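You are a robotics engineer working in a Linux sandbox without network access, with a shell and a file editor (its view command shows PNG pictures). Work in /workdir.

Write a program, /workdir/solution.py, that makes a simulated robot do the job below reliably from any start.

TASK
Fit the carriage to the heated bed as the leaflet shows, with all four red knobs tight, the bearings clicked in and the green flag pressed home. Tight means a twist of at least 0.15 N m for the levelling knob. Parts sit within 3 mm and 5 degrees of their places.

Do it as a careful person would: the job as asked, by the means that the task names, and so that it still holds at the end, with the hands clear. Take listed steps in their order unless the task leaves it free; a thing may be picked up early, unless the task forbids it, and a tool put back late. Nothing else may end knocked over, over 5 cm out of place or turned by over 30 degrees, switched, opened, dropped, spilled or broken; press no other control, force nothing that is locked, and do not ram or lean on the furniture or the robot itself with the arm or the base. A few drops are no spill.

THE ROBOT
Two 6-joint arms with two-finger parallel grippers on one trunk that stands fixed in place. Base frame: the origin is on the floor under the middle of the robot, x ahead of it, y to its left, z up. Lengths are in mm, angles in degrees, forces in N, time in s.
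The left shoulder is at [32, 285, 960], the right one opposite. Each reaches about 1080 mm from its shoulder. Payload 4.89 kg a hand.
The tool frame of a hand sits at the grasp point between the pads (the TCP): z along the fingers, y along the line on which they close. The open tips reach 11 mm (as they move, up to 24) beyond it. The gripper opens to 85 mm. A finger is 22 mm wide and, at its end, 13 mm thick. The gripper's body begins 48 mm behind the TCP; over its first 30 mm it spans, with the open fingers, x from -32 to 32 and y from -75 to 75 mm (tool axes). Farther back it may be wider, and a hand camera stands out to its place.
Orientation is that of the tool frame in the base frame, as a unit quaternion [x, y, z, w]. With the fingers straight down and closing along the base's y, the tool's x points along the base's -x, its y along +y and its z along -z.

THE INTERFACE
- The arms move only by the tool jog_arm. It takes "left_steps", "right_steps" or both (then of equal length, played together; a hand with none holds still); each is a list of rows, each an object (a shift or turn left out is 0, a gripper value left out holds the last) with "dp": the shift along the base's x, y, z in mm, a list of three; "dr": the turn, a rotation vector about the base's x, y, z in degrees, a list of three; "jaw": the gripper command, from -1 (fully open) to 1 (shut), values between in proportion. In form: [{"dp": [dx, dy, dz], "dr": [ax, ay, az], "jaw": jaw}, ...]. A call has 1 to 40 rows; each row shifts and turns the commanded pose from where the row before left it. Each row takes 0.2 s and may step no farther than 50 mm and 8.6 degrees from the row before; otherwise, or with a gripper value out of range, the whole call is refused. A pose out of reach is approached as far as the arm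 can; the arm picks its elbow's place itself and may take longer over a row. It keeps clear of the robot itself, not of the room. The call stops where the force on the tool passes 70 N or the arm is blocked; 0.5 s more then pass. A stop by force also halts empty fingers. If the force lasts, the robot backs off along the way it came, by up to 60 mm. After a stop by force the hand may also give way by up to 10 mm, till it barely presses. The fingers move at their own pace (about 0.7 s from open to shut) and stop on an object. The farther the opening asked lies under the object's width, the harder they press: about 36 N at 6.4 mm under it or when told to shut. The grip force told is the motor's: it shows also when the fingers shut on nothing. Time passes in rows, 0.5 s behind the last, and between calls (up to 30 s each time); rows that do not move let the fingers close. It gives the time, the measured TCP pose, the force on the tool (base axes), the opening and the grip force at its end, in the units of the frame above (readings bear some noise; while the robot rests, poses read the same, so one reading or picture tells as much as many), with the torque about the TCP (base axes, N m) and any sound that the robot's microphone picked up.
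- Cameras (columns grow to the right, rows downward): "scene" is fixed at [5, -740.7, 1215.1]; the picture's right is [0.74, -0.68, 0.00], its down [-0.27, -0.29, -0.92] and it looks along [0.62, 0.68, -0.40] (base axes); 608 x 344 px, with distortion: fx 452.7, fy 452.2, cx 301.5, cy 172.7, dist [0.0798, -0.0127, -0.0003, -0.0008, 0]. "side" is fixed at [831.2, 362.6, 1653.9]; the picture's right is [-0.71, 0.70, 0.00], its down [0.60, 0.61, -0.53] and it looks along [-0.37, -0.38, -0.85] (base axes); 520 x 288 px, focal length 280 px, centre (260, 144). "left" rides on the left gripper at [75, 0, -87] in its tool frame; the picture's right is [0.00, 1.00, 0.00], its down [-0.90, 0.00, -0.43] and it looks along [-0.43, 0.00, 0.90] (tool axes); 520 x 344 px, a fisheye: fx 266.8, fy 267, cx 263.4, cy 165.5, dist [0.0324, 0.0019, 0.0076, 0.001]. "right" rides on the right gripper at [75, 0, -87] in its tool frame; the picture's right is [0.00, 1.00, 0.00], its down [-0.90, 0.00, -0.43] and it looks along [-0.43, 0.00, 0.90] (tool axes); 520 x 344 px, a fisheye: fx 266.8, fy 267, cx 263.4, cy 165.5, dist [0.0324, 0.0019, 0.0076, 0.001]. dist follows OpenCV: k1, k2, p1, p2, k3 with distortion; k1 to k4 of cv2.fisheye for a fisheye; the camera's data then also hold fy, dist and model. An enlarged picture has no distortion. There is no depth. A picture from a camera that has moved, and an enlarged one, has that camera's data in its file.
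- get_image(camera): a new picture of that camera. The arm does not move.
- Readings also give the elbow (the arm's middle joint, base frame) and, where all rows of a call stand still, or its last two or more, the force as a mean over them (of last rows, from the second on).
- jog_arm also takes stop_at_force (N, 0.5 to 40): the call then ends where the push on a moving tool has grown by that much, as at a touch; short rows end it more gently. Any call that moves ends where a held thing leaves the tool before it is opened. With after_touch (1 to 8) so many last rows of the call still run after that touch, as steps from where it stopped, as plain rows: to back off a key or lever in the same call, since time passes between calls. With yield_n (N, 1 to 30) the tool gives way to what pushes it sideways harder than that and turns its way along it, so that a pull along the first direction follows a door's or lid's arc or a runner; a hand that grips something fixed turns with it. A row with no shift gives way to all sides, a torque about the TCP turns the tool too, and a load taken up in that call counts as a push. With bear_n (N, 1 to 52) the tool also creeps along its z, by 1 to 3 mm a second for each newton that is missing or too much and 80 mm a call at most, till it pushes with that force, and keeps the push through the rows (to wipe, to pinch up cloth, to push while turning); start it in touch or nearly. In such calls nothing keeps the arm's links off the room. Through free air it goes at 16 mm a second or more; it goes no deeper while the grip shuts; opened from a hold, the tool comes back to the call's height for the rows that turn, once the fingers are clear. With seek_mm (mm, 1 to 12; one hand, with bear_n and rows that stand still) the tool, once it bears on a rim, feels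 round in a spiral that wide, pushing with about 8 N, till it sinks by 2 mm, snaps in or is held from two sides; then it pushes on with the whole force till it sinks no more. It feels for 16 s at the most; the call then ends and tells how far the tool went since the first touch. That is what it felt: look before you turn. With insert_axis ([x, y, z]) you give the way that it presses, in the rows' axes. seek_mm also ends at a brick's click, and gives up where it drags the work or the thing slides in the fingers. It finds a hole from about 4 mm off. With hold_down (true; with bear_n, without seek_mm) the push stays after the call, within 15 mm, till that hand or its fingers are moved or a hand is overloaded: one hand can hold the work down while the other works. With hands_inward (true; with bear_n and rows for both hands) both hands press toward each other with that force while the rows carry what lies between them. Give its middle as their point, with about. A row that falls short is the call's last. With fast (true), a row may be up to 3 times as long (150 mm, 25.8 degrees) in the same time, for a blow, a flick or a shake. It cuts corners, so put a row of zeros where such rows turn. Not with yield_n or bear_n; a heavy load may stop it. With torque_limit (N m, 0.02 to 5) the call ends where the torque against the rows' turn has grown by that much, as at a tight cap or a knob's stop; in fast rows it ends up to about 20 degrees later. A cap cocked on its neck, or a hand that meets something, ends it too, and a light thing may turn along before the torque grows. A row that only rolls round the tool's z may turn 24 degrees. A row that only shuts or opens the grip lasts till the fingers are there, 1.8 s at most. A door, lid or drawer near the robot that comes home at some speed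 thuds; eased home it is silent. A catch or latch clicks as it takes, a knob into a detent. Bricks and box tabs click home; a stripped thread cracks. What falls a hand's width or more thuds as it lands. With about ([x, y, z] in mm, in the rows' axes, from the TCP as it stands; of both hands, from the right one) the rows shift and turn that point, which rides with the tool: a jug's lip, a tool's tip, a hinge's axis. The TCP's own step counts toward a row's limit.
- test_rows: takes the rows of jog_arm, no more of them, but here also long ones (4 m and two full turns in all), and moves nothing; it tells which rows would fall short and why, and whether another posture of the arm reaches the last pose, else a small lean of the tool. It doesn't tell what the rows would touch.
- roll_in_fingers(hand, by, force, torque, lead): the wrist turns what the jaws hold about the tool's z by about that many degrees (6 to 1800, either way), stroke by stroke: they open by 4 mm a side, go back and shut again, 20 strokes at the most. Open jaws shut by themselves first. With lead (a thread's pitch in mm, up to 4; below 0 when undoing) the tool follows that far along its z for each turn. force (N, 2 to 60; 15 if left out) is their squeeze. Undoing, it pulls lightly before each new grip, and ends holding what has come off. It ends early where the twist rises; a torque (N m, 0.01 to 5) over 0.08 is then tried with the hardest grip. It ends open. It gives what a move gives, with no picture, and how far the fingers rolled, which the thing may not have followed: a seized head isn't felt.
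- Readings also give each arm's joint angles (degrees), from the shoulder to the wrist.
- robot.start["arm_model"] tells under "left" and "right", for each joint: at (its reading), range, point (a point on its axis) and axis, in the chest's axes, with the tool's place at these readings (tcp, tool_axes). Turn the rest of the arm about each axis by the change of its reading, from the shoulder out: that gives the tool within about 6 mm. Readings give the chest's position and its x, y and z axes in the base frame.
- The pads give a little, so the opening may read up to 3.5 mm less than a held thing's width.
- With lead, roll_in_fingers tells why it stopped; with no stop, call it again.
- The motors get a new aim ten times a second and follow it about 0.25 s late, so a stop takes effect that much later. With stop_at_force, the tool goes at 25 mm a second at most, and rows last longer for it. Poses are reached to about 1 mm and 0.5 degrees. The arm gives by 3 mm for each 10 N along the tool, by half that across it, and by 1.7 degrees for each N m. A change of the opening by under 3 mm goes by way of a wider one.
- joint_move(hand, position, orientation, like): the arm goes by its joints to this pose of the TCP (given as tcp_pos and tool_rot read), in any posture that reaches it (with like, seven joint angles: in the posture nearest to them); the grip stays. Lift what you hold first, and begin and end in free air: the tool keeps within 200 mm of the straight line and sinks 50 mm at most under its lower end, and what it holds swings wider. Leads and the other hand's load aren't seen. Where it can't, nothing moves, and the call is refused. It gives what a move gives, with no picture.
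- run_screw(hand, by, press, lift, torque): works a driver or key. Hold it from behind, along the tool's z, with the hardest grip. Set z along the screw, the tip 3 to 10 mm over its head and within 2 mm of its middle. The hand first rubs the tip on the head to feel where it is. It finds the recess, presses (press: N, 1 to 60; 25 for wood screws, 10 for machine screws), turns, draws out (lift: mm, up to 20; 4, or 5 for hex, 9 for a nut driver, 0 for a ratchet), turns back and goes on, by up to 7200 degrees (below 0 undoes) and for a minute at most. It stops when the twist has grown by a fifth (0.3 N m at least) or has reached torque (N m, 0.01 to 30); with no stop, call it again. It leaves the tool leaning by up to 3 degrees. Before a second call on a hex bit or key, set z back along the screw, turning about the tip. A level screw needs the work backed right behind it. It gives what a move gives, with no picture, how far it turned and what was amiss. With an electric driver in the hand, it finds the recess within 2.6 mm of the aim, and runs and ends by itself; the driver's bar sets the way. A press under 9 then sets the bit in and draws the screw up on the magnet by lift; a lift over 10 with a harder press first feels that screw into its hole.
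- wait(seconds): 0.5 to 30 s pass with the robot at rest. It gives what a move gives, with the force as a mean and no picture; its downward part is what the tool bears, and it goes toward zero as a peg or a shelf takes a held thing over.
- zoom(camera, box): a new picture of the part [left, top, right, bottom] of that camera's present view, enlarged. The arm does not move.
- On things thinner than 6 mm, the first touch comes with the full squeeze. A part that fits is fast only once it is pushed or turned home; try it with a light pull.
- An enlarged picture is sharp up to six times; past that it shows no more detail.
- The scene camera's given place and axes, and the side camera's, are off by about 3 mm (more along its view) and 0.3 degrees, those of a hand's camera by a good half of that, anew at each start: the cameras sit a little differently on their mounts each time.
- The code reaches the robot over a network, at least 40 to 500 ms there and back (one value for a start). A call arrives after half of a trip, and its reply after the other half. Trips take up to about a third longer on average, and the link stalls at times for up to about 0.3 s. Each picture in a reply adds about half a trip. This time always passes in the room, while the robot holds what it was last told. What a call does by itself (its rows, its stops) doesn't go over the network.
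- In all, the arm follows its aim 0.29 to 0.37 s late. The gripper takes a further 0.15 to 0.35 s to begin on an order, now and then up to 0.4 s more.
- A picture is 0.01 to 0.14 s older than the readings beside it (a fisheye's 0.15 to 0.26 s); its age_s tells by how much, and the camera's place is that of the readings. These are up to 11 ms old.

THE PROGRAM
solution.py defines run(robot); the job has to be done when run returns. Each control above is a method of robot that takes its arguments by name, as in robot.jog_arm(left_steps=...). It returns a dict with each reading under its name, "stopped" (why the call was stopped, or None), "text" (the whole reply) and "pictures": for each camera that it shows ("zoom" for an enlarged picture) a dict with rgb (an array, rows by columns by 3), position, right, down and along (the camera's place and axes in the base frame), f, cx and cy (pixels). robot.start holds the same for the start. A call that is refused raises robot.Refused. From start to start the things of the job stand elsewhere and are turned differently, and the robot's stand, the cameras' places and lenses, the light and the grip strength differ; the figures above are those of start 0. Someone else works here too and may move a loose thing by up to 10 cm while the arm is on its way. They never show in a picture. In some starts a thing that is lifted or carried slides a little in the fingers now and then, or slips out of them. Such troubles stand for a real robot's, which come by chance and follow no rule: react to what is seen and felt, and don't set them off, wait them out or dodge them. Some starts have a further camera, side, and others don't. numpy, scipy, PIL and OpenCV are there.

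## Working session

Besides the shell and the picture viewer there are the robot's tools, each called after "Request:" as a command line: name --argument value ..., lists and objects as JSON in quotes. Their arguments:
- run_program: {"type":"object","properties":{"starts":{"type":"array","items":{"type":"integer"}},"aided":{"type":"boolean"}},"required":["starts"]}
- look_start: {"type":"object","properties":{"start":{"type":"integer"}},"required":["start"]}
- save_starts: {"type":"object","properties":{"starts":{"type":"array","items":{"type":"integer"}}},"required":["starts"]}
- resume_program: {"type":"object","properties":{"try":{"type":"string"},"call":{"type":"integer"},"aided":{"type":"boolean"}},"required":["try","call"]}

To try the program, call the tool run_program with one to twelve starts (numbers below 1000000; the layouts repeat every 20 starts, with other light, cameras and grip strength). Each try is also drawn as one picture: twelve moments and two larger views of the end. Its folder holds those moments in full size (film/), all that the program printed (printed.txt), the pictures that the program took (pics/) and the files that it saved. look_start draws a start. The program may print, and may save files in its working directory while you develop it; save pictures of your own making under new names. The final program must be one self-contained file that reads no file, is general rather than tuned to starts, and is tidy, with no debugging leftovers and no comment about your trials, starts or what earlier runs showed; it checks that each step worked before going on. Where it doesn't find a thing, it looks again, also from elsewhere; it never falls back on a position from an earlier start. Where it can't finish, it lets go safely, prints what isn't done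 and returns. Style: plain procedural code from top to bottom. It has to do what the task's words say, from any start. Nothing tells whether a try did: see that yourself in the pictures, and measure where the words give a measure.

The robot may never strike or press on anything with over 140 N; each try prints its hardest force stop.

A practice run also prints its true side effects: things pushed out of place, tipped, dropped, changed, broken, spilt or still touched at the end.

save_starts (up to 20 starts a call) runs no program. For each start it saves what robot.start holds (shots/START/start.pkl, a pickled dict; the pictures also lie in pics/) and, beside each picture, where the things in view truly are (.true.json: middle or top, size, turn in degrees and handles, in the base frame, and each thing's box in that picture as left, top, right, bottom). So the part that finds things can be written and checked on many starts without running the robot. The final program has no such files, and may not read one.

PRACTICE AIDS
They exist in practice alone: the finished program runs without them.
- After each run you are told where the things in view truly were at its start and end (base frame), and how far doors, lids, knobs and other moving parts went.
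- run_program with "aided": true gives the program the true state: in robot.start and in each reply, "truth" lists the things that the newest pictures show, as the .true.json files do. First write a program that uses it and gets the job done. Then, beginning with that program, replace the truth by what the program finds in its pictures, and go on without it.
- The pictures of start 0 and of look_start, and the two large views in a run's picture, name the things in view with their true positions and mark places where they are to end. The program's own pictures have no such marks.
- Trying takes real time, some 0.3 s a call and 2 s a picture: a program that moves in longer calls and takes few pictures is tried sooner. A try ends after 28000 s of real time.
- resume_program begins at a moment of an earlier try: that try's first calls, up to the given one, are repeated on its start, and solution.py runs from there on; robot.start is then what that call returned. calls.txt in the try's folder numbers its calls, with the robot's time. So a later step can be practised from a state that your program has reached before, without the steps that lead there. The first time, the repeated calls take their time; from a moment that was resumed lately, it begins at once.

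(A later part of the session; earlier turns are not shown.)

```bash
cd /workdir; cat dev/p1_geom.py dev/p2_fit.py
```

```text
"""Fit the carriage to the heated bed, in the order of the leaflet.

Every part has a small edge model. The models are fitted to enlarged pictures of the hand cameras:
on the bench before a grasp, in the fingers before a fit, and on the bed after it.
Lengths are in mm, angles in degrees, forces in N. Poses are 4 x 4 matrices.
"""
import functools
import itertools
import math

import cv2
import numpy as np
from numpy.linalg import inv, norm
from scipy.spatial.transform import Rotation


# ---------------------------------------------------------------- poses

def frame(at=(0, 0, 0), turn=(0, 0, 0)):
    pose = np.eye(4)
    pose[:3, :3] = Rotation.from_rotvec(np.radians(np.array(turn, float))).as_matrix()
    pose[:3, 3] = at
    return pose


def upright(x, y, z, yaw=0.0):
    return frame((x, y, z), (0, 0, yaw))


def place(pose, points):
    return np.asarray(points, float) @ pose[:3, :3].T + pose[:3, 3]


def shifted(pose, by):
    return frame(by) @ pose


def nudged(pose, step, axes):
    """The pose shifted by step[:3] and turned by step[3:] about its own origin, both along the given axes."""
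    out = frame(turn=axes @ step[3:]) @ pose
    out[:3, 3] = pose[:3, 3] + axes @ step[:3]
    return out


def turn_between(a, b):
    return np.degrees(Rotation.from_matrix(b[:3, :3] @ a[:3, :3].T).as_rotvec())


def wrap(angle):
    return (angle + 180) % 360 - 180


def heading(vector):
    return math.degrees(math.atan2(vector[1], vector[0]))


def angle_between(a, b):
    return math.degrees(math.acos(np.clip(np.dot(a, b), -1, 1)))


# ---------------------------------------------------------------- models of the things
# An edge sample is a point and a direction. A solid is a list of planes that bound it.

def line(a, b, gap):
    a, b = np.array(a, float), np.array(b, float)
    count = max(2, round(norm(b - a) / gap))
    points = a + np.outer((np.arange(count) + 0.5) / count, b - a)
    return np.c_[points, np.tile((b - a) / norm(b - a), (count, 1))]


def outline(xs, ys, z, gap):
    corners = [(xs[0], ys[0], z), (xs[1], ys[0], z), (xs[1], ys[1], z), (xs[0], ys[1], z)]
    return np.vstack([line(corners[i - 1], corners[i], gap) for i in range(4)])


def ring(x, y, z, radius, count=16):
    a = np.linspace(0, 2 * np.pi, count, endpoint=False)
    return np.c_[x + radius * np.cos(a), y + radius * np.sin(a), z + 0 * a, -np.sin(a), np.cos(a), 0 * a]


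def model(edges=(), planes=(), bounds=(), drums=()):
    """Edge samples, at most one solid (filled up to 14 planes), two points that bound it, and its cylinders."""
    return {"edges": np.vstack([np.zeros((0, 6)), *edges]), "solids": np.resize(np.array(planes, float), (min(1, len(planes)), 14, 4)),
            "bounds": np.array(bounds, float).reshape(-1, 3), "drums": list(drums)}


def marks(*edges):
    return model(edges)


def box(xs, ys, zs, gap=None):
    """A box; without a gap between edge samples it only hides and obstructs."""
    xs, ys = sorted(xs), sorted(ys)
    edges = []
    if gap:
        edges += [outline(xs, ys, z, gap) for z in zs]
        edges += [line((x, y, zs[0]), (x, y, zs[1]), gap) for x in xs for y in ys if zs[1] - zs[0] > gap]
    planes = np.c_[np.vstack([np.eye(3), -np.eye(3)]), [xs[1], ys[1], zs[1], -xs[0], -ys[0], -zs[0]]]
    return model(edges, planes, list(zip(xs, ys, zs)))


def drum(x, y, zs, radius, count=0):
    """A cylinder along z, with so many edge samples on each rim."""
    a = np.arange(12) * np.pi / 6
    sides = np.c_[np.cos(a), np.sin(a), 0 * a, 0.965 * radius + x * np.cos(a) + y * np.sin(a)]
    planes = np.vstack([sides, (0, 0, 1, zs[1]), (0, 0, -1, -zs[0])])
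    bounds = [(x - radius, y - radius, zs[0]), (x + radius, y + radius, zs[1])]
    return model([ring(x, y, z, radius, count) for z in zs], planes, bounds, [(x, y, zs, radius)] if count else [])


def joined(*shapes):
    whole = {key: np.vstack([shape[key] for shape in shapes]) for key in ("edges", "solids", "bounds")}
    return {**whole, "drums": [d for shape in shapes for d in shape["drums"]],
            "bounds": np.array([whole["bounds"].min(0), whole["bounds"].max(0)])}


def cradle(x, y, z, gap):
    """The four claws and two end walls that hold a bearing."""
    claws = [box((x + 14 * a, x + 26 * a), (y + 7.85 * b, y + 10.9 * b), (z, z + 11.6), gap)
             for a in SIGNS for b in SIGNS]
    walls = [box((x + 23 * a, x + 26 * a), (y - 8, y + 8), (z, z + 6)) for a in SIGNS]
    return joined(*claws, *walls)


def spacer(height):
    ends = [ring(0, 0, z, 2.7, 12) for z in (0, height)]
    return joined(drum(0, 0, (-height / 2, height / 2), 8, 32), marks(*[e - (0, 0, height / 2, 0, 0, 0) for e in ends]))


def knob_rim(z, radius):
    """The rim of a knob has 14 lobes."""
    corners = [(r * math.cos(a), r * math.sin(a), z) for k in range(14)
               for r, share in ((radius - 1.8, 0), (radius, 0.33), (radius, 0.67))
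               for a in [2 * math.pi * (k + share) / 14]]
    return np.vstack([line(corners[i - 1], corners[i], 9) for i in range(len(corners))])


def leaflet():
    """An A3 sheet with printed frames that leans back on a prop. Its origin is the middle of its foot."""
    sheet = frame(turn=(63.5, 0, 0))
    edges = np.vstack([outline((-210, 210), (3, 297), 0, 6), outline((-199, 199), (11, 102), 0, 6), line((0, 11, 0), (0, 190, 0), 4)])
    edges = edges[edges[:, 1] < 190]
    planes = [(*sheet[:3, 2], 0), (0, 0.975, 0.222, 190), (1, 0, 0, 210), (-1, 0, 0, 210), (0, 0, 1, 266), (0, 0, -1, 0)]
    return model([np.c_[place(sheet, edges[:, :3]), place(sheet, edges[:, 3:])]], planes, [(-210, 0, 0), (210, 195, 266)])


SIGNS = (-1, 1)
STUDS = [(-78, 78), (78, 78), (78, -78), (-78, -78)]
CRADLES = [(32, 34), (-32, 34), (0, -34)]
SOCKET = (-50, -22)
STUD_TOP = 42

SHAPES = {
    "bed": joined(
        box((-100, 100), (-100, 100), (0, 6)),
        marks(*[line((-70, 99.8 * a, 6), (70, 99.8 * a, 6), 6) for a in SIGNS],
              *[line((99.8 * a, -70, 6), (99.8 * a, 70, 6), 6) for a in SIGNS],
              outline((-93, -44.8), (62.85, 98.5), 6, 2), outline((-90.57, -47.23), (65.28, 96.07), 6, 2)),
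        *[drum(x, y, (6, STUD_TOP), 2) for x, y in STUDS], drum(-57, 73, (6, 13.5), 2),
        *[box((72.1 * a, 112.4 * a), (100.8 * b, 112.4 * b), (0, 6)) for a in SIGNS for b in SIGNS],
        *[box((100.8 * a, 112.4 * a), (72.1 * b, 100.8 * b), (0, 6)) for a in SIGNS for b in SIGNS]),
    "strain relief": joined(
        box((-21, 21), (-13, 13), (0, 4), 2), box((3, 6), (-1, 13), (4, 16), 2), box((18, 21), (-1, 13), (4, 16), 2),
        marks(ring(-9, -1, 4, 2.45), ring(12, -6, 4, 2.45))),
    "short spacer": spacer(14),
    "long spacer": spacer(18),
    "carriage": joined(
        box((-65.8, 65.8), (-49.8, 49.8), (0, 4), 8), *[box((65.8 * a, 89.7 * a), (-88.6, 88.6), (0, 4), 8) for a in SIGNS],
        box((-17.9, 17.9), (-6.9, 6.9), (4, 21.8), 4), box((-55.2, -44.8), (-31.2, -12.8), (4, 13), 3),
        *[cradle(x, y, 4, 6) for x, y in CRADLES], *[box((x - 26, x + 26), (y - 10.9, y + 10.9), (4, 4.6)) for x, y in CRADLES],
        *[drum(24 * a, 0, (4, 7), 3.5) for a in SIGNS],
        marks(*[ring(x, y, 4, 2.6, 12) for x, y in STUDS],
              *[line((x - 14, y + 10.9 * b, 4.6), (x + 14, y + 10.9 * b, 4.6), 4) for x, y in CRADLES for b in SIGNS])),
    "knob": joined(drum(0, 0, (-5.5, 5.5), 18.5),
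                   marks(knob_rim(5.5, 19.55), knob_rim(-5, 20), *[ring(0, 0, 5.5 * a, 2.25, 12) for a in SIGNS])),
    "bearing": joined(drum(0, 0, (-22, 22), 7.5, 28),
                      marks(*[ring(0, 0, z * a, radius, 28) for a in SIGNS for z, radius in ((17.5, 7.5), (22.5, 6.3))])),
    "flag": joined(box((-2, 2), (-6, 6), (0, 9), 1.5), box((-5, 5), (-9, 9), (9, 22.5), 1.5), box((-1, 1), (-9, 9), (22.5, 36), 1.5)),
    "rest": joined(box((-145, 145), (-22, 22), (0, 6), 6), *[cradle(x, 0, 6, 6) for x in (-104, -28, 48)],
                   box((114.5, 125.5), (-9.5, 9.5), (6, 15), 4)),
    "leaflet": leaflet(),
    "bench": box((-2000, 2000), (-2000, 2000), (-100, 0)),
}


# ---------------------------------------------------------------- fitting models to pictures

def project(picture, points):
    local = (points - picture["pose"][:3, 3]) @ picture["pose"][:3, :3]
    return picture["centre"] + picture["f"] * local[..., :2] / np.maximum(local[..., 2:], 1e-3)


def on_level(picture, pixels, z):
    """Where the rays of these pixels meet the level plane at height z."""
    flat = (np.asarray(pixels, float) - picture["centre"]) / picture["f"]
    rays = np.concatenate([flat, np.ones_like(flat[..., :1])], -1) @ picture["pose"][:3, :3].T
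    eye = picture["pose"][:3, 3]
    return eye + rays * (z - eye[2]) / rays[..., 2:]


def sample(image, pixels):
    pixels = pixels.astype(np.float32)
    return cv2.remap(image, pixels[..., 0], pixels[..., 1], cv2.INTER_LINEAR, borderMode=cv2.BORDER_REPLICATE)


def in_view(picture, pixels, border=4):
    return ((pixels > border) & (pixels < np.array(picture["rgb"].shape[1::-1]) - 1 - border)).all(-1)


def hidden(points, eye, shape, pose):
    """Which of the points the shape hides from the eye."""
    back, planes = inv(pose), shape["solids"].transpose(1, 0, 2).astype(np.float32)
    outside = planes[..., :3] @ place(back, points).T.astype(np.float32) - planes[..., 3:] + 0.08
    rate = planes[..., :3] @ place(back, eye)[:, None].astype(np.float32) - planes[..., 3:] + 0.08 - outside
    share = -outside / np.where(rate == 0, 1e-9, rate)
    return (np.where(rate < 0, share, 0).max(0, initial=0) < np.where(rate > 0, share, 1).min(0, initial=1)).any(0)


def seen_edges(shape, pose, picture, others=(), most=1000):
    """The model's edge samples that the picture can show; others are (shape, pose) pairs that may hide them."""
    eye = picture["pose"][:3, 3]
    own_eye = place(inv(pose), eye)
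    edges = [shape["edges"]]
    for x, y, zs, radius in shape["drums"]:
        towards = math.atan2(own_eye[1] - y, own_eye[0] - x)
        spread = math.acos(min(1, radius / max(1e-6, math.hypot(own_eye[0] - x, own_eye[1] - y))))
        for a in (towards - spread, towards + spread):
            foot = (x + radius * math.cos(a), y + radius * math.sin(a))
            edges.append(line((*foot, zs[0]), (*foot, zs[1]), 1.5))
    edges = np.vstack(edges)
    edges = edges[np.linspace(0, len(edges) - 1, min(most, len(edges))).astype(int)]
    points = place(pose, edges[:, :3])
    keep = in_view(picture, project(picture, points))
    for other in [(shape, pose), picture["hand"], *others]:
        keep[keep] = ~hidden(points[keep], eye, *other)
    return edges[keep]


def edge_pixels(picture, pose, edges):
    """Pixel and unit normal of each edge sample."""
    pixels = project(picture, place(pose, edges[:, :3]))
    along = project(picture, place(pose, edges[:, :3] + 0.2 * edges[:, 3:])) - pixels
    along /= norm(along, axis=1, keepdims=True) + 1e-9
    return pixels, along[:, ::-1] * (-1, 1)


def pixels_per_mm(picture, point):
    return picture["f"] / max(20.0, (point - picture["pose"][:3, 3]) @ picture["pose"][:3, 2])


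def match_edges(picture, pose, edges, reach):
    """For each sample the picture's best edge within reach (pixels) along its normal, and whether there is one."""
    pixels, normals = edge_pixels(picture, pose, edges)
    steps = np.arange(-math.ceil(reach) - 1, math.ceil(reach) + 1.01, 0.5)
    across = pixels[:, None] + steps[:, None] * normals[:, None]
    profile = sum(sample(picture["tone"], across + k * normals[:, None, ::-1] * (1, -1)) for k in (-2, 0, 2)) / 3
    slope = norm(profile[:, 2:] - profile[:, :-2], axis=2)
    inner = slope[:, 1:-1]
    peaks = inner * (inner >= slope[:, 2:]) * (inner > slope[:, :-2])
    best = (np.sqrt(peaks) * np.exp(-0.5 * (steps[2:-2] / (0.8 * reach)) ** 2)).argmax(1)
    before, top, after = (slope[np.arange(len(edges)), best + k] for k in range(3))
    offset = steps[best + 2] + 0.25 * (before - after) / np.minimum(before - 2 * top + after, -1e-6)
    return pixels + offset[:, None] * normals, normals, peaks[np.arange(len(edges)), best] > 0.03


def robust_step(misses, give, drawn, width):
    """Solve for the unknowns of misses(unknowns), each held by a prior of spread give that is already drawn by so much."""
    count = len(give)
    start = misses(np.zeros(count))
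    slopes = np.stack([(misses(0.01 * unit) - start) / 0.01 for unit in np.eye(count)], 1)
    step = np.zeros(count)
    for _ in range(6):
        weights = 4 / (1 + ((start + slopes @ step) / width) ** 2) ** 2
        step = np.linalg.solve(slopes.T @ (weights[:, None] * slopes) + np.diag(1 / give ** 2),
                               -slopes.T @ (weights * start) - drawn / give ** 2)
    return step


def fit(shape, pose, pictures, give, axes=np.eye(3), others=(), reaches=(1.5, 0.8, 0.5, 0.4)):
    """Refine a pose; give tells how freely it may shift and turn along the axes. Also returns the share of edges found."""
    give = np.array(give, float)
    drawn = np.zeros(6)
    for reach in reaches:
        found, total = [], 0
        for picture in pictures:
            edges = seen_edges(shape, pose, picture, others)
            total += len(edges)
            if len(edges):
                scale = pixels_per_mm(picture, place(pose, edges[:, :3].mean(0)))
                unit = max(scale, 4.0)
                pixels, normals, good = match_edges(picture, pose, edges, reach * unit)
                found.append((picture, edges[good, :3], pixels[good], normals[good] / unit))
        if sum(len(item[1]) for item in found) < 12:
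            return pose, 0.0

        def misses(step):
            moved = nudged(pose, step, axes)
            return np.concatenate([((project(p, place(moved, points)) - pixels) * normals).sum(1)
                                   for p, points, pixels, normals in found])

        step = robust_step(misses, give, drawn, reach / 2)
        share = (abs(misses(step)) < 0.3).sum() / total
        pose, drawn = nudged(pose, step, axes), drawn + step
    return pose, share


def edge_maps(picture, shrink, widen):
    """How clearly an edge with each of 12 normals passes near each pixel of the shrunken picture."""
    if (shrink, widen) not in picture["maps"]:
        tone = cv2.resize(picture["tone"], None, fx=1 / shrink, fy=1 / shrink, interpolation=cv2.INTER_AREA)
        gx, gy = (cv2.Sobel(tone, cv2.CV_32F, *order, scale=0.125) for order in ((1, 0), (0, 1)))
        slopes = [norm(gx * math.cos(a) + gy * math.sin(a), axis=2) for a in np.arange(12) * np.pi / 12]
        clear = [cv2.dilate(np.maximum(slopes[k] - 1.5 * slopes[k - 6], 0), np.ones((widen, widen))) for k in range(12)]
        picture["maps"][shrink, widen] = np.pad(np.stack([c / (c + 0.05) for c in clear]), ((0, 0), (1, 1), (1, 1)))
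    return picture["maps"][shrink, widen]


def search(shape, poses, picture, radii, grain=0.7, axes=np.eye(3), others=()):
    """Try the poses, each shifted by up to radii along the axes. Returns (score, pose) pairs, the best first."""
    scale = pixels_per_mm(picture, poses[0][:3, 3])
    shrink = max(1, round(0.6 * scale))
    maps = edge_maps(picture, shrink, 1 + 2 * int(grain * scale / shrink / 2))
    shifts = np.stack(np.meshgrid(*[grain * np.arange(-int(r / grain), int(r / grain) + 1) for r in radii]), -1).reshape(-1, 3) @ axes.T
    seen_shifts = (shifts @ picture["pose"][:3, :3]).astype(np.float32)
    results = []
    for pose in poses:
        edges = seen_edges(shape, pose, picture, others, 120)
        if len(edges) < 12:
            continue
        normals = edge_pixels(picture, pose, edges)[1]
        layer = np.rint(np.arctan2(normals[:, 1], normals[:, 0]) * 12 / np.pi).astype(int) % 12
        local = place(inv(picture["pose"]) @ pose, edges[:, :3]).astype(np.float32)
        zoom = np.float32(picture["f"] / shrink) / np.maximum(local[:, 2] + seen_shifts[:, 2:], 1)
        column, row = (((local[:, k] + seen_shifts[:, k:k + 1]) * zoom + np.float32((picture["centre"][k] + 0.5) / shrink + 1))
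                       .clip(0, maps.shape[2 - k] - 1).astype(np.int32) for k in (0, 1))
        scores = maps.take((layer.astype(np.int32) * maps.shape[1] + row) * maps.shape[2] + column).mean(1)
        results.append((float(scores.max()), shifted(pose, shifts[scores.argmax()])))
    return sorted(results, key=lambda result: -result[0]) or [(0.0, poses[0])]
```

```bash
cd /workdir; cat dev/p3_robot.py dev/p4_find.py
```

```text
# ---------------------------------------------------------------- the robot

HANDS = ("left", "right")
FINGERS_DOWN = frame(turn=(0, 180, 0))
CAMERA_AT = np.array([75.0, 0, -87])
CAMERA_TILT = 25.5

now = {}      # the newest readings
aim = {}      # the commanded pose of each hand
mount = {}    # the correction of each hand camera's place
lens = {}     # each hand camera's own data
arm = {}      # each arm's model
beds = {}     # the bed's pose as each hand's camera sees it
things = []   # all that is known to stand on the bench: kind, pose, and for loose parts a score


def note(reply):
    now.update({key: value for key, value in reply.items() if key != "pictures"})
    return reply


def tool(hand):
    return frame(now[hand + "_tcp_pos"], np.degrees(Rotation.from_quat(now[hand + "_tool_rot"]).as_rotvec()))


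def opening(hand):
    return now[hand + "_grip_width"]


def tip_length(width):
    """How far the fingertips reach beyond the TCP at this opening."""
    return float(np.interp(width, (0, 21, 32, 42, 53, 64, 75, 85), (24.2, 24, 23.3, 22.2, 20.3, 17.7, 14.5, 11)))


def fingers(width):
    tip = tip_length(width)
    return joined(*[box((-11, 11), (a * width / 2, a * (width / 2 + 13)), (tip - 60, tip)) for a in SIGNS],
                  box((-32, 32), (-75, 75), (-78, -48)))


def azimuth(hand, point):
    """The heading of the arm's plane when its wrist stands over the point."""
    reach = point[:2] - np.array(arm[hand]["point"][0][:2])
    aside = math.degrees(math.asin(min(1, 134 / norm(reach))))
    return heading(reach) + (aside if hand == "left" else -aside)


def tool_yaw(pose):
    level = frame(turn=lean_of(pose))[:3, :3].T @ pose[:3, :3]
    return heading(-level[:, 0])


def lean_of(pose):
    """The turn that tips a tool pointing straight down to the direction of this one."""
    axis = np.cross((0, 0, -1), pose[:3, 2])
    return axis / max(norm(axis), 1e-9) * angle_between((0, 0, -1), pose[:3, 2])


def pointing(at, yaw, lean=(0, 0, 0)):
    return frame(at, lean) @ upright(0, 0, 0, yaw) @ FINGERS_DOWN


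def wrist_turn(hand, pose):
    return wrap(tool_yaw(pose) - azimuth(hand, place(pose, (0, 0, -242))))


def wrist_joint(hand, pose):
    """The level axis of the arm's first wrist joint, and where it meets the plane of the hand."""
    wrist = place(pose, (0, 0, -242))
    a = math.radians(azimuth(hand, wrist))
    across = np.array([-math.sin(a), math.cos(a), 0])
    link = np.cross(across, pose[:3, 2])
    return across, wrist + 100 * link / norm(link)


def stretch(hand, pose):
    """How far the elbow has to span, from the shoulder to the wrist, for this tool pose."""
    across, joint = wrist_joint(hand, pose)
    span = joint - np.add(now["chest position"], arm[hand]["point"][0])
    outward = span @ np.cross(across, (0, 0, 1))
    return math.copysign(math.hypot(outward, span[2]), outward)


def in_reach(hand, pose):
    return 170 < stretch(hand, pose) < 805 and abs(wrist_turn(hand, pose)) < 162


def poses_between(hand, start, end, pace):
    """The poses of a straight move, pace mm apart at most, that turns the wrist the way that its range allows."""
    yaw = tool_yaw(start)
    by = wrap(tool_yaw(end) - yaw)
    by += 360 * round((wrist_turn(hand, end) - wrist_turn(hand, start) - by) / 360)
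    leans = lean_of(start), lean_of(end)
    count = max(1, math.ceil(norm(end[:3, 3] - start[:3, 3]) / pace), math.ceil(math.hypot(by, norm(leans[1] - leans[0])) / 7.5))
    return [pointing(start[:3, 3] + s * (end[:3, 3] - start[:3, 3]), yaw + s * by, leans[0] + s * (leans[1] - leans[0]))
            for s in np.linspace(0, 1, count + 1)]


def jog(robot, hand, rows, **options):
    """Play the rows. Returns why they were stopped, if they were."""
    for first in range(0, len(rows), 40):
        reply = note(robot.jog_arm(**{hand + "_steps": rows[first:first + 40]}, **options))
        if reply["stopped"]:
            aim[hand] = tool(hand)
            return reply["stopped"]
    return None


def move(robot, hand, *poses, pace=45.0, **options):
    """Go straight from pose to pose and come to rest. Returns why the move was stopped, if it was."""
    rows = []
    for pose in poses:
        path = poses_between(hand, aim[hand], pose, pace)
        rows += [{"dp": (b[:3, 3] - a[:3, 3]).tolist(), "dr": turn_between(a, b).tolist()} for a, b in zip(path, path[1:])] + [{}]
        aim[hand] = pose
    return jog(robot, hand, rows + [{}], **options)


def set_opening(robot, hand, width):
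    jog(robot, hand, [{"jaw": float(np.clip(1 - width / 42.5, -1, 1))}, {}, {}])


def settle(robot, hand, goal, within=0.35):
    """The arm lands a little off each time: correct it till it stands at the goal."""
    for _ in range(7):
        off, turned = goal[:3, 3] - tool(hand)[:3, 3], turn_between(tool(hand), goal)
        if norm(off[:2]) < within and abs(off[2]) < 3 * within and norm(turned) < 0.7 * within:
            break
        move(robot, hand, nudged(aim[hand], 0.7 * np.r_[off, turned], np.eye(3)))


def take_picture(robot, hand, point, half):
    """An enlarged picture that shows at least half mm on each side of the point."""
    x, y, z = place(inv(tool(hand) @ frame(CAMERA_AT, (0, -CAMERA_TILT, 0)) @ frame(turn=(0, 0, 90))), point)
    own = lens[hand]
    off_axis = math.atan2(math.hypot(x, y), z)
    size = max(30.0, own["f"] * math.atan2(half, norm((x, y, z))))
    middle = np.array([own["cx"], own["cy"]]) + own["f"] * off_axis * np.array([x, y]) / max(1e-6, math.hypot(x, y))
    limit = np.array(own["rgb"].shape[1::-1])
    middle = middle.clip(20, limit - 20)
    corners = np.r_[(middle - size).clip(0), np.minimum(middle + size, limit)]
    zoom = note(robot.zoom(camera=hand, box=[int(c) for c in corners]))["pictures"]["zoom"]
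    pose = frame(zoom["position"])
    pose[:3, :3] = Rotation.from_matrix(np.c_[zoom["right"], zoom["down"], zoom["along"]]).as_matrix()
    rgb = np.asarray(zoom["rgb"], np.float32)
    return {"rgb": rgb, "tone": np.log(cv2.GaussianBlur(rgb, (0, 0), 1.0) + 25), "maps": {},
            "pose": pose @ mount[hand], "f": zoom["f"], "centre": np.array([zoom["cx"], zoom["cy"]]),
            "hand": (fingers(opening(hand)), tool(hand))}


def viewing(point, distance, yaw, lean=(0, 0, 0), above_axis=10.0):
    """A tool pose from which the hand camera sees the point, so many degrees above its axis."""
    pose = pointing((0, 0, 0), yaw, lean)
    a = math.radians(CAMERA_TILT - above_axis)
    return shifted(pose, point - place(pose, CAMERA_AT + distance * np.array([-math.sin(a), 0, math.cos(a)])))


def fit_camera(hand, bed, pictures):
    """Fit the bed and the hand camera's place on its mount together. Returns the bed and the share of edges found."""
    give = np.array([3, 3, 3, 0.15, 0.15, 3, 0.5, 0.5, 0.5, 0.05, 0.05, 0.05])
    drawn = np.zeros(12)
    for reach in (2.5, 1.5, 0.8, 0.5, 0.4):
        found, total = [], 0
        for picture in pictures:
            edges = seen_edges(SHAPES["bed"], bed, picture)
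            unit = max(4.0, pixels_per_mm(picture, place(bed, edges[:, :3].mean(0))))
            pixels, normals, good = match_edges(picture, bed, edges, reach * unit)
            found.append((picture, edges[good, :3], pixels[good], normals[good] / unit))
            total += len(edges)

        def misses(step):
            moved, tweak = nudged(bed, step[:6], np.eye(3)), frame(step[6:9], step[9:])
            return np.concatenate([((project({**p, "pose": p["pose"] @ tweak}, place(moved, points)) - pixels) * normals).sum(1)
                                   for p, points, pixels, normals in found])

        step = robust_step(misses, give, drawn, reach / 2)
        share = (abs(misses(step)) < 0.3).sum() / total
        bed, drawn, tweak = nudged(bed, step[:6], np.eye(3)), drawn + step, frame(step[6:9], step[9:])
        mount[hand] = mount[hand] @ tweak
        for picture in pictures:
            picture["pose"] = picture["pose"] @ tweak
    return bed, share


# ---------------------------------------------------------------- finding things in a picture

HUES = {"red": (-12, 13), "orange": (14, 33), "yellow": (34, 62), "green": (80, 140), "blue": (195, 235)}
STANDING, LYING, ON_EDGE = frame(), frame(turn=(0, 90, 0)), frame(turn=(90, 0, 0))

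# colour, the share of its picture in that colour, the spread of its spot, and the ways it rests with their turning periods
LOOKS = {
    "carriage": ("orange", 0.1, 30, [(STANDING, 360)]),
    "knob": ("red", 0.8, 10, [(STANDING, 360 / 14)]),
    "strain relief": ("orange", 0.8, 9, [(STANDING, 360)]),
    "long spacer": ("yellow", 0.7, 5, [(STANDING, 1), (LYING, 180)]),
    "flag": ("green", 0.6, 6, [(STANDING, 180), (LYING, 360), (ON_EDGE, 360)]),
    "short spacer": ("grey", 0.9, 5, [(STANDING, 1), (LYING, 180)]),
    "bearing": ("grey", 0.9, 6, [(LYING, 180)]),
}


def colour_mask(picture, colour):
    if colour not in picture["maps"]:
        hue, strength, brightness = cv2.split(cv2.cvtColor(cv2.GaussianBlur(picture["rgb"], (0, 0), 1), cv2.COLOR_RGB2HSV))
        vivid = (strength > 0.45) & (brightness > 35)
        low, high = HUES.get(colour, (0, 0))
        picture["maps"][colour] = ~vivid if colour == "grey" else vivid & ((hue - low) % 360 < high - low)
    return picture["maps"][colour]


def spots(picture, colour, spread, level):
    """The points of the level where the colour gathers; grey things show by differing from what surrounds them."""
    scale = picture["f"] / (picture["pose"][2, 3] - level)
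    mask = colour_mask(picture, colour)
    if colour == "grey":
        grey = picture["rgb"].mean(2).astype(np.uint8)
        around = cv2.medianBlur(grey, min(255, 2 * int(20 * scale) + 1)) + 10.0
        mask = (cv2.erode(mask.astype(np.uint8), np.ones((2 * int(5 * scale) + 1,) * 2)) > 0) & (abs(np.log((grey + 10.0) / around)) > 0.18)
    shrink = spread * scale / 3
    heat = cv2.GaussianBlur(cv2.resize(mask.astype(np.float32), None, fx=1 / shrink, fy=1 / shrink, interpolation=cv2.INTER_AREA), (0, 0), 3)
    peaks = (heat >= cv2.dilate(heat, np.ones((13, 13)))) & (heat > (0.3 if spread < 20 else 0.15))
    middles = cv2.connectedComponentsWithStats(peaks.astype(np.uint8))[3][1:]
    return on_level(picture, (middles + 0.5) * shrink - 0.5, level)


def colour_share(picture, kind, pose):
    """How well the colour inside the part's outline agrees, from 0 to 1."""
    colour, share = LOOKS[kind][:2]
    inside = np.zeros(picture["rgb"].shape[:2], np.uint8)
    cv2.fillConvexPoly(inside, cv2.convexHull(project(picture, place(pose, SHAPES[kind]["edges"][:, :3])).astype(np.int32)), 1)
    return min(1.0, (colour_mask(picture, colour) & (inside > 0)).sum() / max(1, inside.sum()) / share)


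def middle_of(kind, pose):
    return place(pose, SHAPES[kind]["bounds"].mean(0))


def radius_of(kind):
    return norm(SHAPES[kind]["edges"][:, :3] - middle_of(kind, STANDING), axis=1).max()


def resting_poses(kind, point, grain, ways):
    """The poses in which the part may rest on the point, turned in steps that the grain of a search can bridge."""
    poses = []
    for way, period in ways:
        base = shifted(way, -np.r_[middle_of(kind, way)[:2], place(way, SHAPES[kind]["edges"][:, :3])[:, 2].min()])
        step = math.degrees(2 * grain / norm(place(base, SHAPES[kind]["edges"][:, :3])[:, :2], axis=1).max())
        poses += [upright(*point, yaw) @ base for yaw in np.linspace(0, period, math.ceil(period / step), endpoint=False)]
    return poses


def sightings(picture, kind, level, others):
    """The parts of this kind that the picture seems to show on the level, as (score, pose) pairs."""
    colour, _, spread, ways = LOOKS[kind]
    grain = max(1.5, radius_of(kind) / 35)
    found = []
    for spot in spots(picture, colour, spread, level + 10):
        if any(hidden(spot[None], picture["pose"][:3, 3], *other)[0] for other in [picture["hand"], *others]):
            continue
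        reach = 20 if kind in ("bearing", "carriage") else 8
        score, pose = search(SHAPES[kind], resting_poses(kind, (*spot[:2], level), grain, ways), picture, (reach, reach, 0), grain)[0]
        pose, share = fit(SHAPES[kind], pose, [picture], (2, 2, 0.01, 0.01, 0.01, 5), reaches=(1.2, 0.6, 0.4))
        shown = in_view(picture, project(picture, place(pose, SHAPES[kind]["edges"][:, :3]))).mean()
        found.append((score * share * shown * colour_share(picture, kind, pose), pose, score, share))
    return found
```

```bash
cd /workdir; cat dev/p5_move.py dev/dbg.py dev/mont.py dev/lay.py; cat /tmp/k.py /tmp/k2.py
```

```text
# ---------------------------------------------------------------- moving among the things

def obstacles(but=None):
    return [(SHAPES[thing["kind"]], thing["pose"]) for thing in things if thing is not but]


@functools.cache
def hand_balls(width):
    """Balls (x, y, z, radius) in the tool frame that stand for the hand at this opening."""
    tip = tip_length(width)
    balls = [(x, a * (width / 2 + y), tip - back, 0) for a in SIGNS
             for back, half, thick in ((0, 11, 13), (9, 11, 13), (18, 11, 15), (27, 13, 20), (36, 13, 25), (48, 19, 30))
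             for x in np.linspace(-half, half, 7) for y in np.linspace(0, thick, 4)]
    balls += [(x, y, z, 8) for x in (-32, 0, 32) for y in np.linspace(-67, 67, 7) for z in (-56, -75)]
    return np.array(balls + [(0, 0, z, 50) for z in (-120, -160, -200)] + [(75, 0, -100, 35), (0, 0, -242, 70)])


def clearance(hand, pose, width, others, load=None):
    """How near the hand, its wrist and its load come to the others, up to 25 mm. A gap over a level top counts fourfold."""
    balls = hand_balls(round(width))
    across, joint = wrist_joint(hand, pose)
    points = [place(pose, balls[:, :3]), joint, joint + (134 if hand == "left" else -134) * across]
    if load:
        points.append(place(pose @ load["held"], SHAPES[load["kind"]]["edges"][::3, :3]))
    points = np.vstack(points)
    radii = np.r_[balls[:, 3], 65, 65, np.zeros(len(points) - len(balls) - 2)]
    least = 25.0
    for shape, other in others:
        local = place(inv(other), points)
        near = np.maximum(shape["bounds"][0] - local, local - shape["bounds"][1]).max(1) - radii < least
        if near.any():
            planes = shape["solids"].transpose(1, 0, 2)
            weights = np.where(planes[..., :3] @ other[2, :3] > 0.95, 4, 1)[..., None]
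            gaps = (planes[..., :3] @ local[near].T - planes[..., 3:] - radii[near]) * weights
            least = min(least, gaps.max(0).min())
    return least


def travel(robot, hand, goal, load=None):
    """Go up, across and down to the goal, as low as the things allow. Returns why the move was stopped, if it was."""
    start, others = aim[hand], obstacles()
    for height in max(start[2, 3], goal[2, 3]) + np.array([0, 15, 30, 50, 80, 120, 170, 230, 290]):
        ends = [shifted(pose, (0, 0, height - pose[2, 3])) for pose in (start, goal)]
        if all(clearance(hand, shifted(pose, (0, 0, -5)), opening(hand), others, load) > 12 for pose in poses_between(hand, *ends, 20)):
            break
    return move(robot, hand, *ends, goal)


def rest_pose(hand):
    return pointing((330, 620 if hand == "left" else -620, 1090), 0)


def use(robot, hand):
    """Take the other hand out of this one's way."""
    for other in HANDS:
        if other != hand and norm(aim[other][:3, 3] - rest_pose(other)[:3, 3]) > 20:
            travel(robot, other, rest_pose(other))


def usable(hand, pose):
    return in_reach(hand, pose) and clearance(hand, shifted(pose, (0, 0, -15)), opening(hand), obstacles()) > 20


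def look_down(robot, hands, point, height, half, yaws=(0, 90, -90, 180)):
    """Take a picture of the point from about straight above, with the first of the hands that gets there."""
    for tip, hand, yaw in itertools.product((0, 8, -8, 16, -16, 24, 32, 40), hands, yaws):
        across = upright(0, 0, 0, azimuth(hand, point))[:3, 1]
        pose = viewing(point, height / math.cos(math.radians(tip)), yaw, 12 * upright(0, 0, 0, yaw)[:3, 1] - tip * across, 13.5)
        if usable(hand, pose):
            use(robot, hand)
            travel(robot, hand, pose)
            return take_picture(robot, hand, point, half)
    return None


# ---------------------------------------------------------------- the survey

BENCH_GUESS = 740.0
ON_BENCH = (2, 2, 0.01, 0.01, 0.01, 5)


def known(kind):
    return [thing for thing in things if thing["kind"] == kind]


def bed_yaws():
    return [heading(known("bed")[0]["pose"][:3, 1]) + turn for turn in (0, 90, -90, 180)]


def hands_for(point):
    return HANDS if point[1] > -100 else HANDS[::-1]


def bed_in(picture):
    """The bed's pose, from two opposite blue corner blocks and the orange outline; None if it isn't there."""
    eye, poses = picture["pose"][:3, 3], []
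    for a, b in itertools.combinations(spots(picture, "blue", 10, BENCH_GUESS), 2):
        ratio = 291 / norm(a - b)
        if 0.85 < ratio < 1.15:
            middle = eye + ratio * ((a + b) / 2 - eye) - (0, 0, 6)
            orange = cv2.blur(colour_mask(picture, "orange").astype(np.float32), (9, 9))
            marked = outline((-92, -46), (64, 97), 6, 2)[None, :, :3]
            pose = max((upright(*middle, heading(b - a) + 45 + 90 * k) for k in range(4)),
                       key=lambda pose: sample(orange, project(picture, place(pose, marked))).mean())
            poses += [pose @ upright(0, 0, 0, turn) for turn in (-1.5, 0, 1.5)]
    if poses:
        pose = search(SHAPES["bed"], poses, picture, (9, 9, 18), 1.5, picture["pose"][:3, :3])[0][1]
        pose, share = fit(SHAPES["bed"], pose, [picture], (5, 5, 10, 0.01, 0.01, 3), reaches=(1.0, 0.6, 0.4))
        if share > 0.6:
            return pose
    return None


def find_bed(robot):
    for x, y in ((500, 50), (500, -150), (550, 300), (350, 0), (700, 0)):
        point = np.array([x, y, BENCH_GUESS])
        picture = look_down(robot, hands_for(point), point, 500, 330)
        bed = bed_in(picture) if picture else None
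        if bed is not None:
            things.extend([{"kind": "bench", "pose": bed}, {"kind": "bed", "pose": bed}])
            return True
    return False


def find_fixtures(robot):
    """The leaflet and the bearing rest stand behind the bed; the hands have to keep clear of them."""
    bed = known("bed")[0]["pose"]
    for x in (0, -200, 200):
        missing = [kind for kind in ("leaflet", "rest") if not known(kind)]
        point = place(bed, (x, 230, 0))
        picture = missing and look_down(robot, hands_for(point), point, 520, 340, bed_yaws())
        for kind in missing if picture else ():
            y, radii = (260, (200, 90, 0)) if kind == "leaflet" else (180, (200, 70, 0))
            poses = [bed @ upright(x - 50 * (kind == "rest"), y, 0, yaw) for yaw in np.arange(-21, 22, 1.5)]
            pose = search(SHAPES[kind], poses, picture, radii, 4, bed[:3, :3])[0][1]
            pose = search(SHAPES[kind], [pose @ upright(0, 0, 0, yaw) for yaw in (-1, -0.5, 0, 0.5, 1)], picture, (12, 5, 0), 1.3, bed[:3, :3])[0][1]
            pose, share = fit(SHAPES[kind], pose, [picture], ON_BENCH, reaches=(0.6, 0.4))
            if share > 0.5:
                things.append({"kind": kind, "pose": pose})


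def calibrate(robot, hand):
    """Look at the bed from several sides, to learn where it is for this hand and how the camera sits on its mount."""
    bed = known("bed")[0]["pose"]
    middle, corner = place(bed, (0, 0, 6)), place(bed, (-69, 80, 6))
    yaw = azimuth(hand, middle)
    across = upright(0, 0, 0, yaw)[:3, 1]
    use(robot, hand)
    pictures = []
    for point, distance, turn, tip, above_axis, half in ((middle, 300, 0, -10, 15, 125), (middle, 300, 80, 0, 15, 125),
                                                         (corner, 190, 80, 0, 0, 42), (corner, 190, -80, 0, 0, 42),
                                                         (corner, 190, 0, 0, 0, 42), (corner, 210, 0, 25, 5, 42)):
        pose = viewing(point, distance, yaw + turn, -tip * across, above_axis)
        if usable(hand, pose):
            travel(robot, hand, pose)
            pictures.append(take_picture(robot, hand, point, half))
    if len(pictures) < 3:
        return False
    bed = fit(SHAPES["bed"], bed, pictures[:2], (5, 5, 10, 0.01, 0.01, 3), reaches=(5, 3, 1.5))[0]
    beds[hand], share = fit_camera(hand, bed, pictures)
    known("bed")[0]["pose"] = known("bench")[0]["pose"] = beds[hand]
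    return share > 0.7
import cv2, numpy as np, pickle
def overlay(M,pic,items,name=None,size=None):
    im=np.ascontiguousarray(pic['rgb'][...,::-1]).astype(np.uint8)
    for it in items:
        shape,pose=it[:2]; col=it[2] if len(it)>2 else (255,255,0)
        if isinstance(shape,str): shape=M.SHAPES[shape]
        e=M.seen_edges(shape,pose,pic)
        if len(e):
            for u in M.project(pic,M.place(pose,e[:,:3])): cv2.circle(im,(int(round(u[0])),int(round(u[1]))),1,col,-1)
    if size: im=cv2.resize(im,(size,size),interpolation=cv2.INTER_AREA)
    if name: cv2.imwrite(name,im)
    return im
def ps(T):
    from scipy.spatial.transform import Rotation
    return str(np.round(T[:3,3],2).tolist())+' '+str(np.round(Rotation.from_matrix(T[:3,:3]).as_euler('xyz',degrees=True),2).tolist())
def slim(pic): return {**{k:v for k,v in pic.items() if k not in('tone','maps','rgb')},'rgb':pic['rgb'].astype(np.uint8)}
def full(pic):
    rgb=pic['rgb'].astype(np.float32)
    return {**pic,'rgb':rgb,'tone':np.log(cv2.GaussianBlur(rgb,(0,0),1.0)+25),'maps':{}}
_full=full
def full(pic):
    p=_full(pic); sh,T=p['hand']
    if isinstance(sh['solids'],list): p['hand']=({**sh,'solids':np.vstack([np.resize(x,(1,14,4)) for x in sh['solids']]).astype(float)},T)
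    return p
import sys, cv2, numpy as np
out=sys.argv[1]; cols=int(sys.argv[2]); sc=float(sys.argv[3]); fs=sys.argv[4:]
ims=[cv2.imread(f) for f in fs]
ims=[cv2.resize(i,None,fx=sc,fy=sc,interpolation=cv2.INTER_AREA if sc<1 else cv2.INTER_CUBIC) for i in ims]
H=max(i.shape[0] for i in ims); W=max(i.shape[1] for i in ims)
rows=(len(ims)+cols-1)//cols
M=np.zeros((rows*H,cols*W,3),np.uint8)
for k,(i,f) in enumerate(zip(ims,fs)):
    y,x=k//cols*H,k%cols*W
    M[y:y+i.shape[0],x:x+i.shape[1]]=i
    cv2.putText(M,'/'.join(f.split('/')[-3::2]),(x+2,y+11),0,0.38,(0,255,255),1)
cv2.imwrite(out,M)
import json,glob,pickle,numpy as np,math
def truth(s):
    out=[]
    for f in sorted(glob.glob(f'/workdir/shots/{s}/pics/*.true.json'))+sorted(glob.glob(f'/workdir/runs/009_start{s}/pics/*.true.json')):
        d=json.load(open(f)); d=d['things'] if isinstance(d,dict) else d
        for t in d:
            if not any(o['name']==t['name'] and np.linalg.norm(np.subtract(o['centre'],t['centre']))<6 for o in out): out.append(t)
    return out
if __name__=='__main__':
    for s in range(20):
        T=truth(s); g=lambda n:[t for t in T if n in t['name']]
        b=g('heated bed'); r=g('rest'); l=[t for t in T if 'leaflet' in t['name']]
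        line=f'{s} n={len(T)} '
        if b:
            b=b[0]; a=math.radians(b['yaw']); R=np.array([[math.cos(a),-math.sin(a)],[math.sin(a),math.cos(a)]])
            rel=lambda t:(np.round(R.T@(np.array(t['centre'][:2])-b['centre'][:2])).tolist(),t['yaw']-b['yaw'])
            line+=f"bed {b['centre'][:2]} {b['yaw']} rest {[rel(t) for t in r]} leaf {[(t['name'],)+rel(t) for t in l]}"
        else: line+=f"rest {[(t['centre'],t['yaw']) for t in r]} leaf {[(t['centre'],t['yaw']) for t in l]}"
        print(line, [(t['name'][-7:],t['tilt'],t['foot_top_z']) for t in T if t['tilt'] or t['foot_top_z'][0]>741])
    print({t['name'] for s in range(20) for t in truth(s)})
import sys,time; sys.path[:0]=['/tmp','/workdir/dev']
import json, pickle, cv2, numpy as np
from lay import truth
import M
from M import *
from dbg import *
NAME={'carriage':'bed carriage','knob':'levelling knob','flag':'end stop flag','bearing':'linear bearing'}
for s in (1,6,7,8,13,17):
    d=pickle.load(open(f'/workdir/runs/009_start{s}/survey.pkl','rb')); tr=truth(s)
    oth=[(SHAPES['leaflet'],upright(*t['centre'][:2],740,t['yaw'])@frame((0,-96.5,0))) for t in tr if 'leaflet' in t['name']]
    oth.append((SHAPES['bed'],d['bed'])); pics=[full(p) for p in d['tiles']]; print('== start',s,len(oth))
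    for k in LOOKS:
        t0=time.time(); F=sorted([f for p in pics for f in sightings(p,k,740,oth)],key=lambda f:-f[0]); n=len(F); keep=[]
        for f in F:
            if all(norm(middle_of(k,f[1])-middle_of(k,g[1]))>radius_of(k)*.8 for g in keep): keep.append(f)
        if k=='carriage': oth.append((SHAPES[k],keep[0][1]))
        T=[t for t in tr if t['name']==NAME.get(k,k)]; o=[]
        for f in keep[:len(T)+3]:
            e=min([norm(middle_of(k,f[1])[:2]-t['centre'][:2]) for t in T]+[999])
            o.append(f"{f[0]:.2f}({f[2]:.2f},{f[3]:.2f})"+(f"={e:.0f}" if e<12 else f"X{np.round(place(inv(d['bed']),f[1][:3,3])[:2]).astype(int).tolist()}"))
        print(f'{k} {len(T)} n={n} {time.time()-t0:.1f}s',' '.join(o))
import sys,time; sys.path[:0]=['/tmp','/workdir/dev']
import json, pickle, cv2, numpy as np
from lay import truth
import M
from M import *
from dbg import *
for s in (1,6,7,8,13,17):
    d=pickle.load(open(f'/workdir/runs/009_start{s}/survey.pkl','rb')); tr=truth(s); p=full(d['over'][0])
    t=time.time(); b=bed_in(p); print(s,ps(d['bed']),b is not None and ps(b),round(time.time()-t,1),np.round(place(inv(d['bed']),spots(p,'blue',10,746))[:,:2]).tolist())
    things.clear(); things.append({'kind':'bed','pose':d['bed']})
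    M.look_down=lambda *a:p
    t=time.time(); find_fixtures(None); print('   ',[(t['kind'],ps(t['pose']@frame((0,96.5*(t['kind']=='leaflet'),0)))) for t in things[1:]],[(t['centre'],t['yaw']) for t in tr if t['name'] in('bed leaflet','bearing rest')],round(time.time()-t,1))
```

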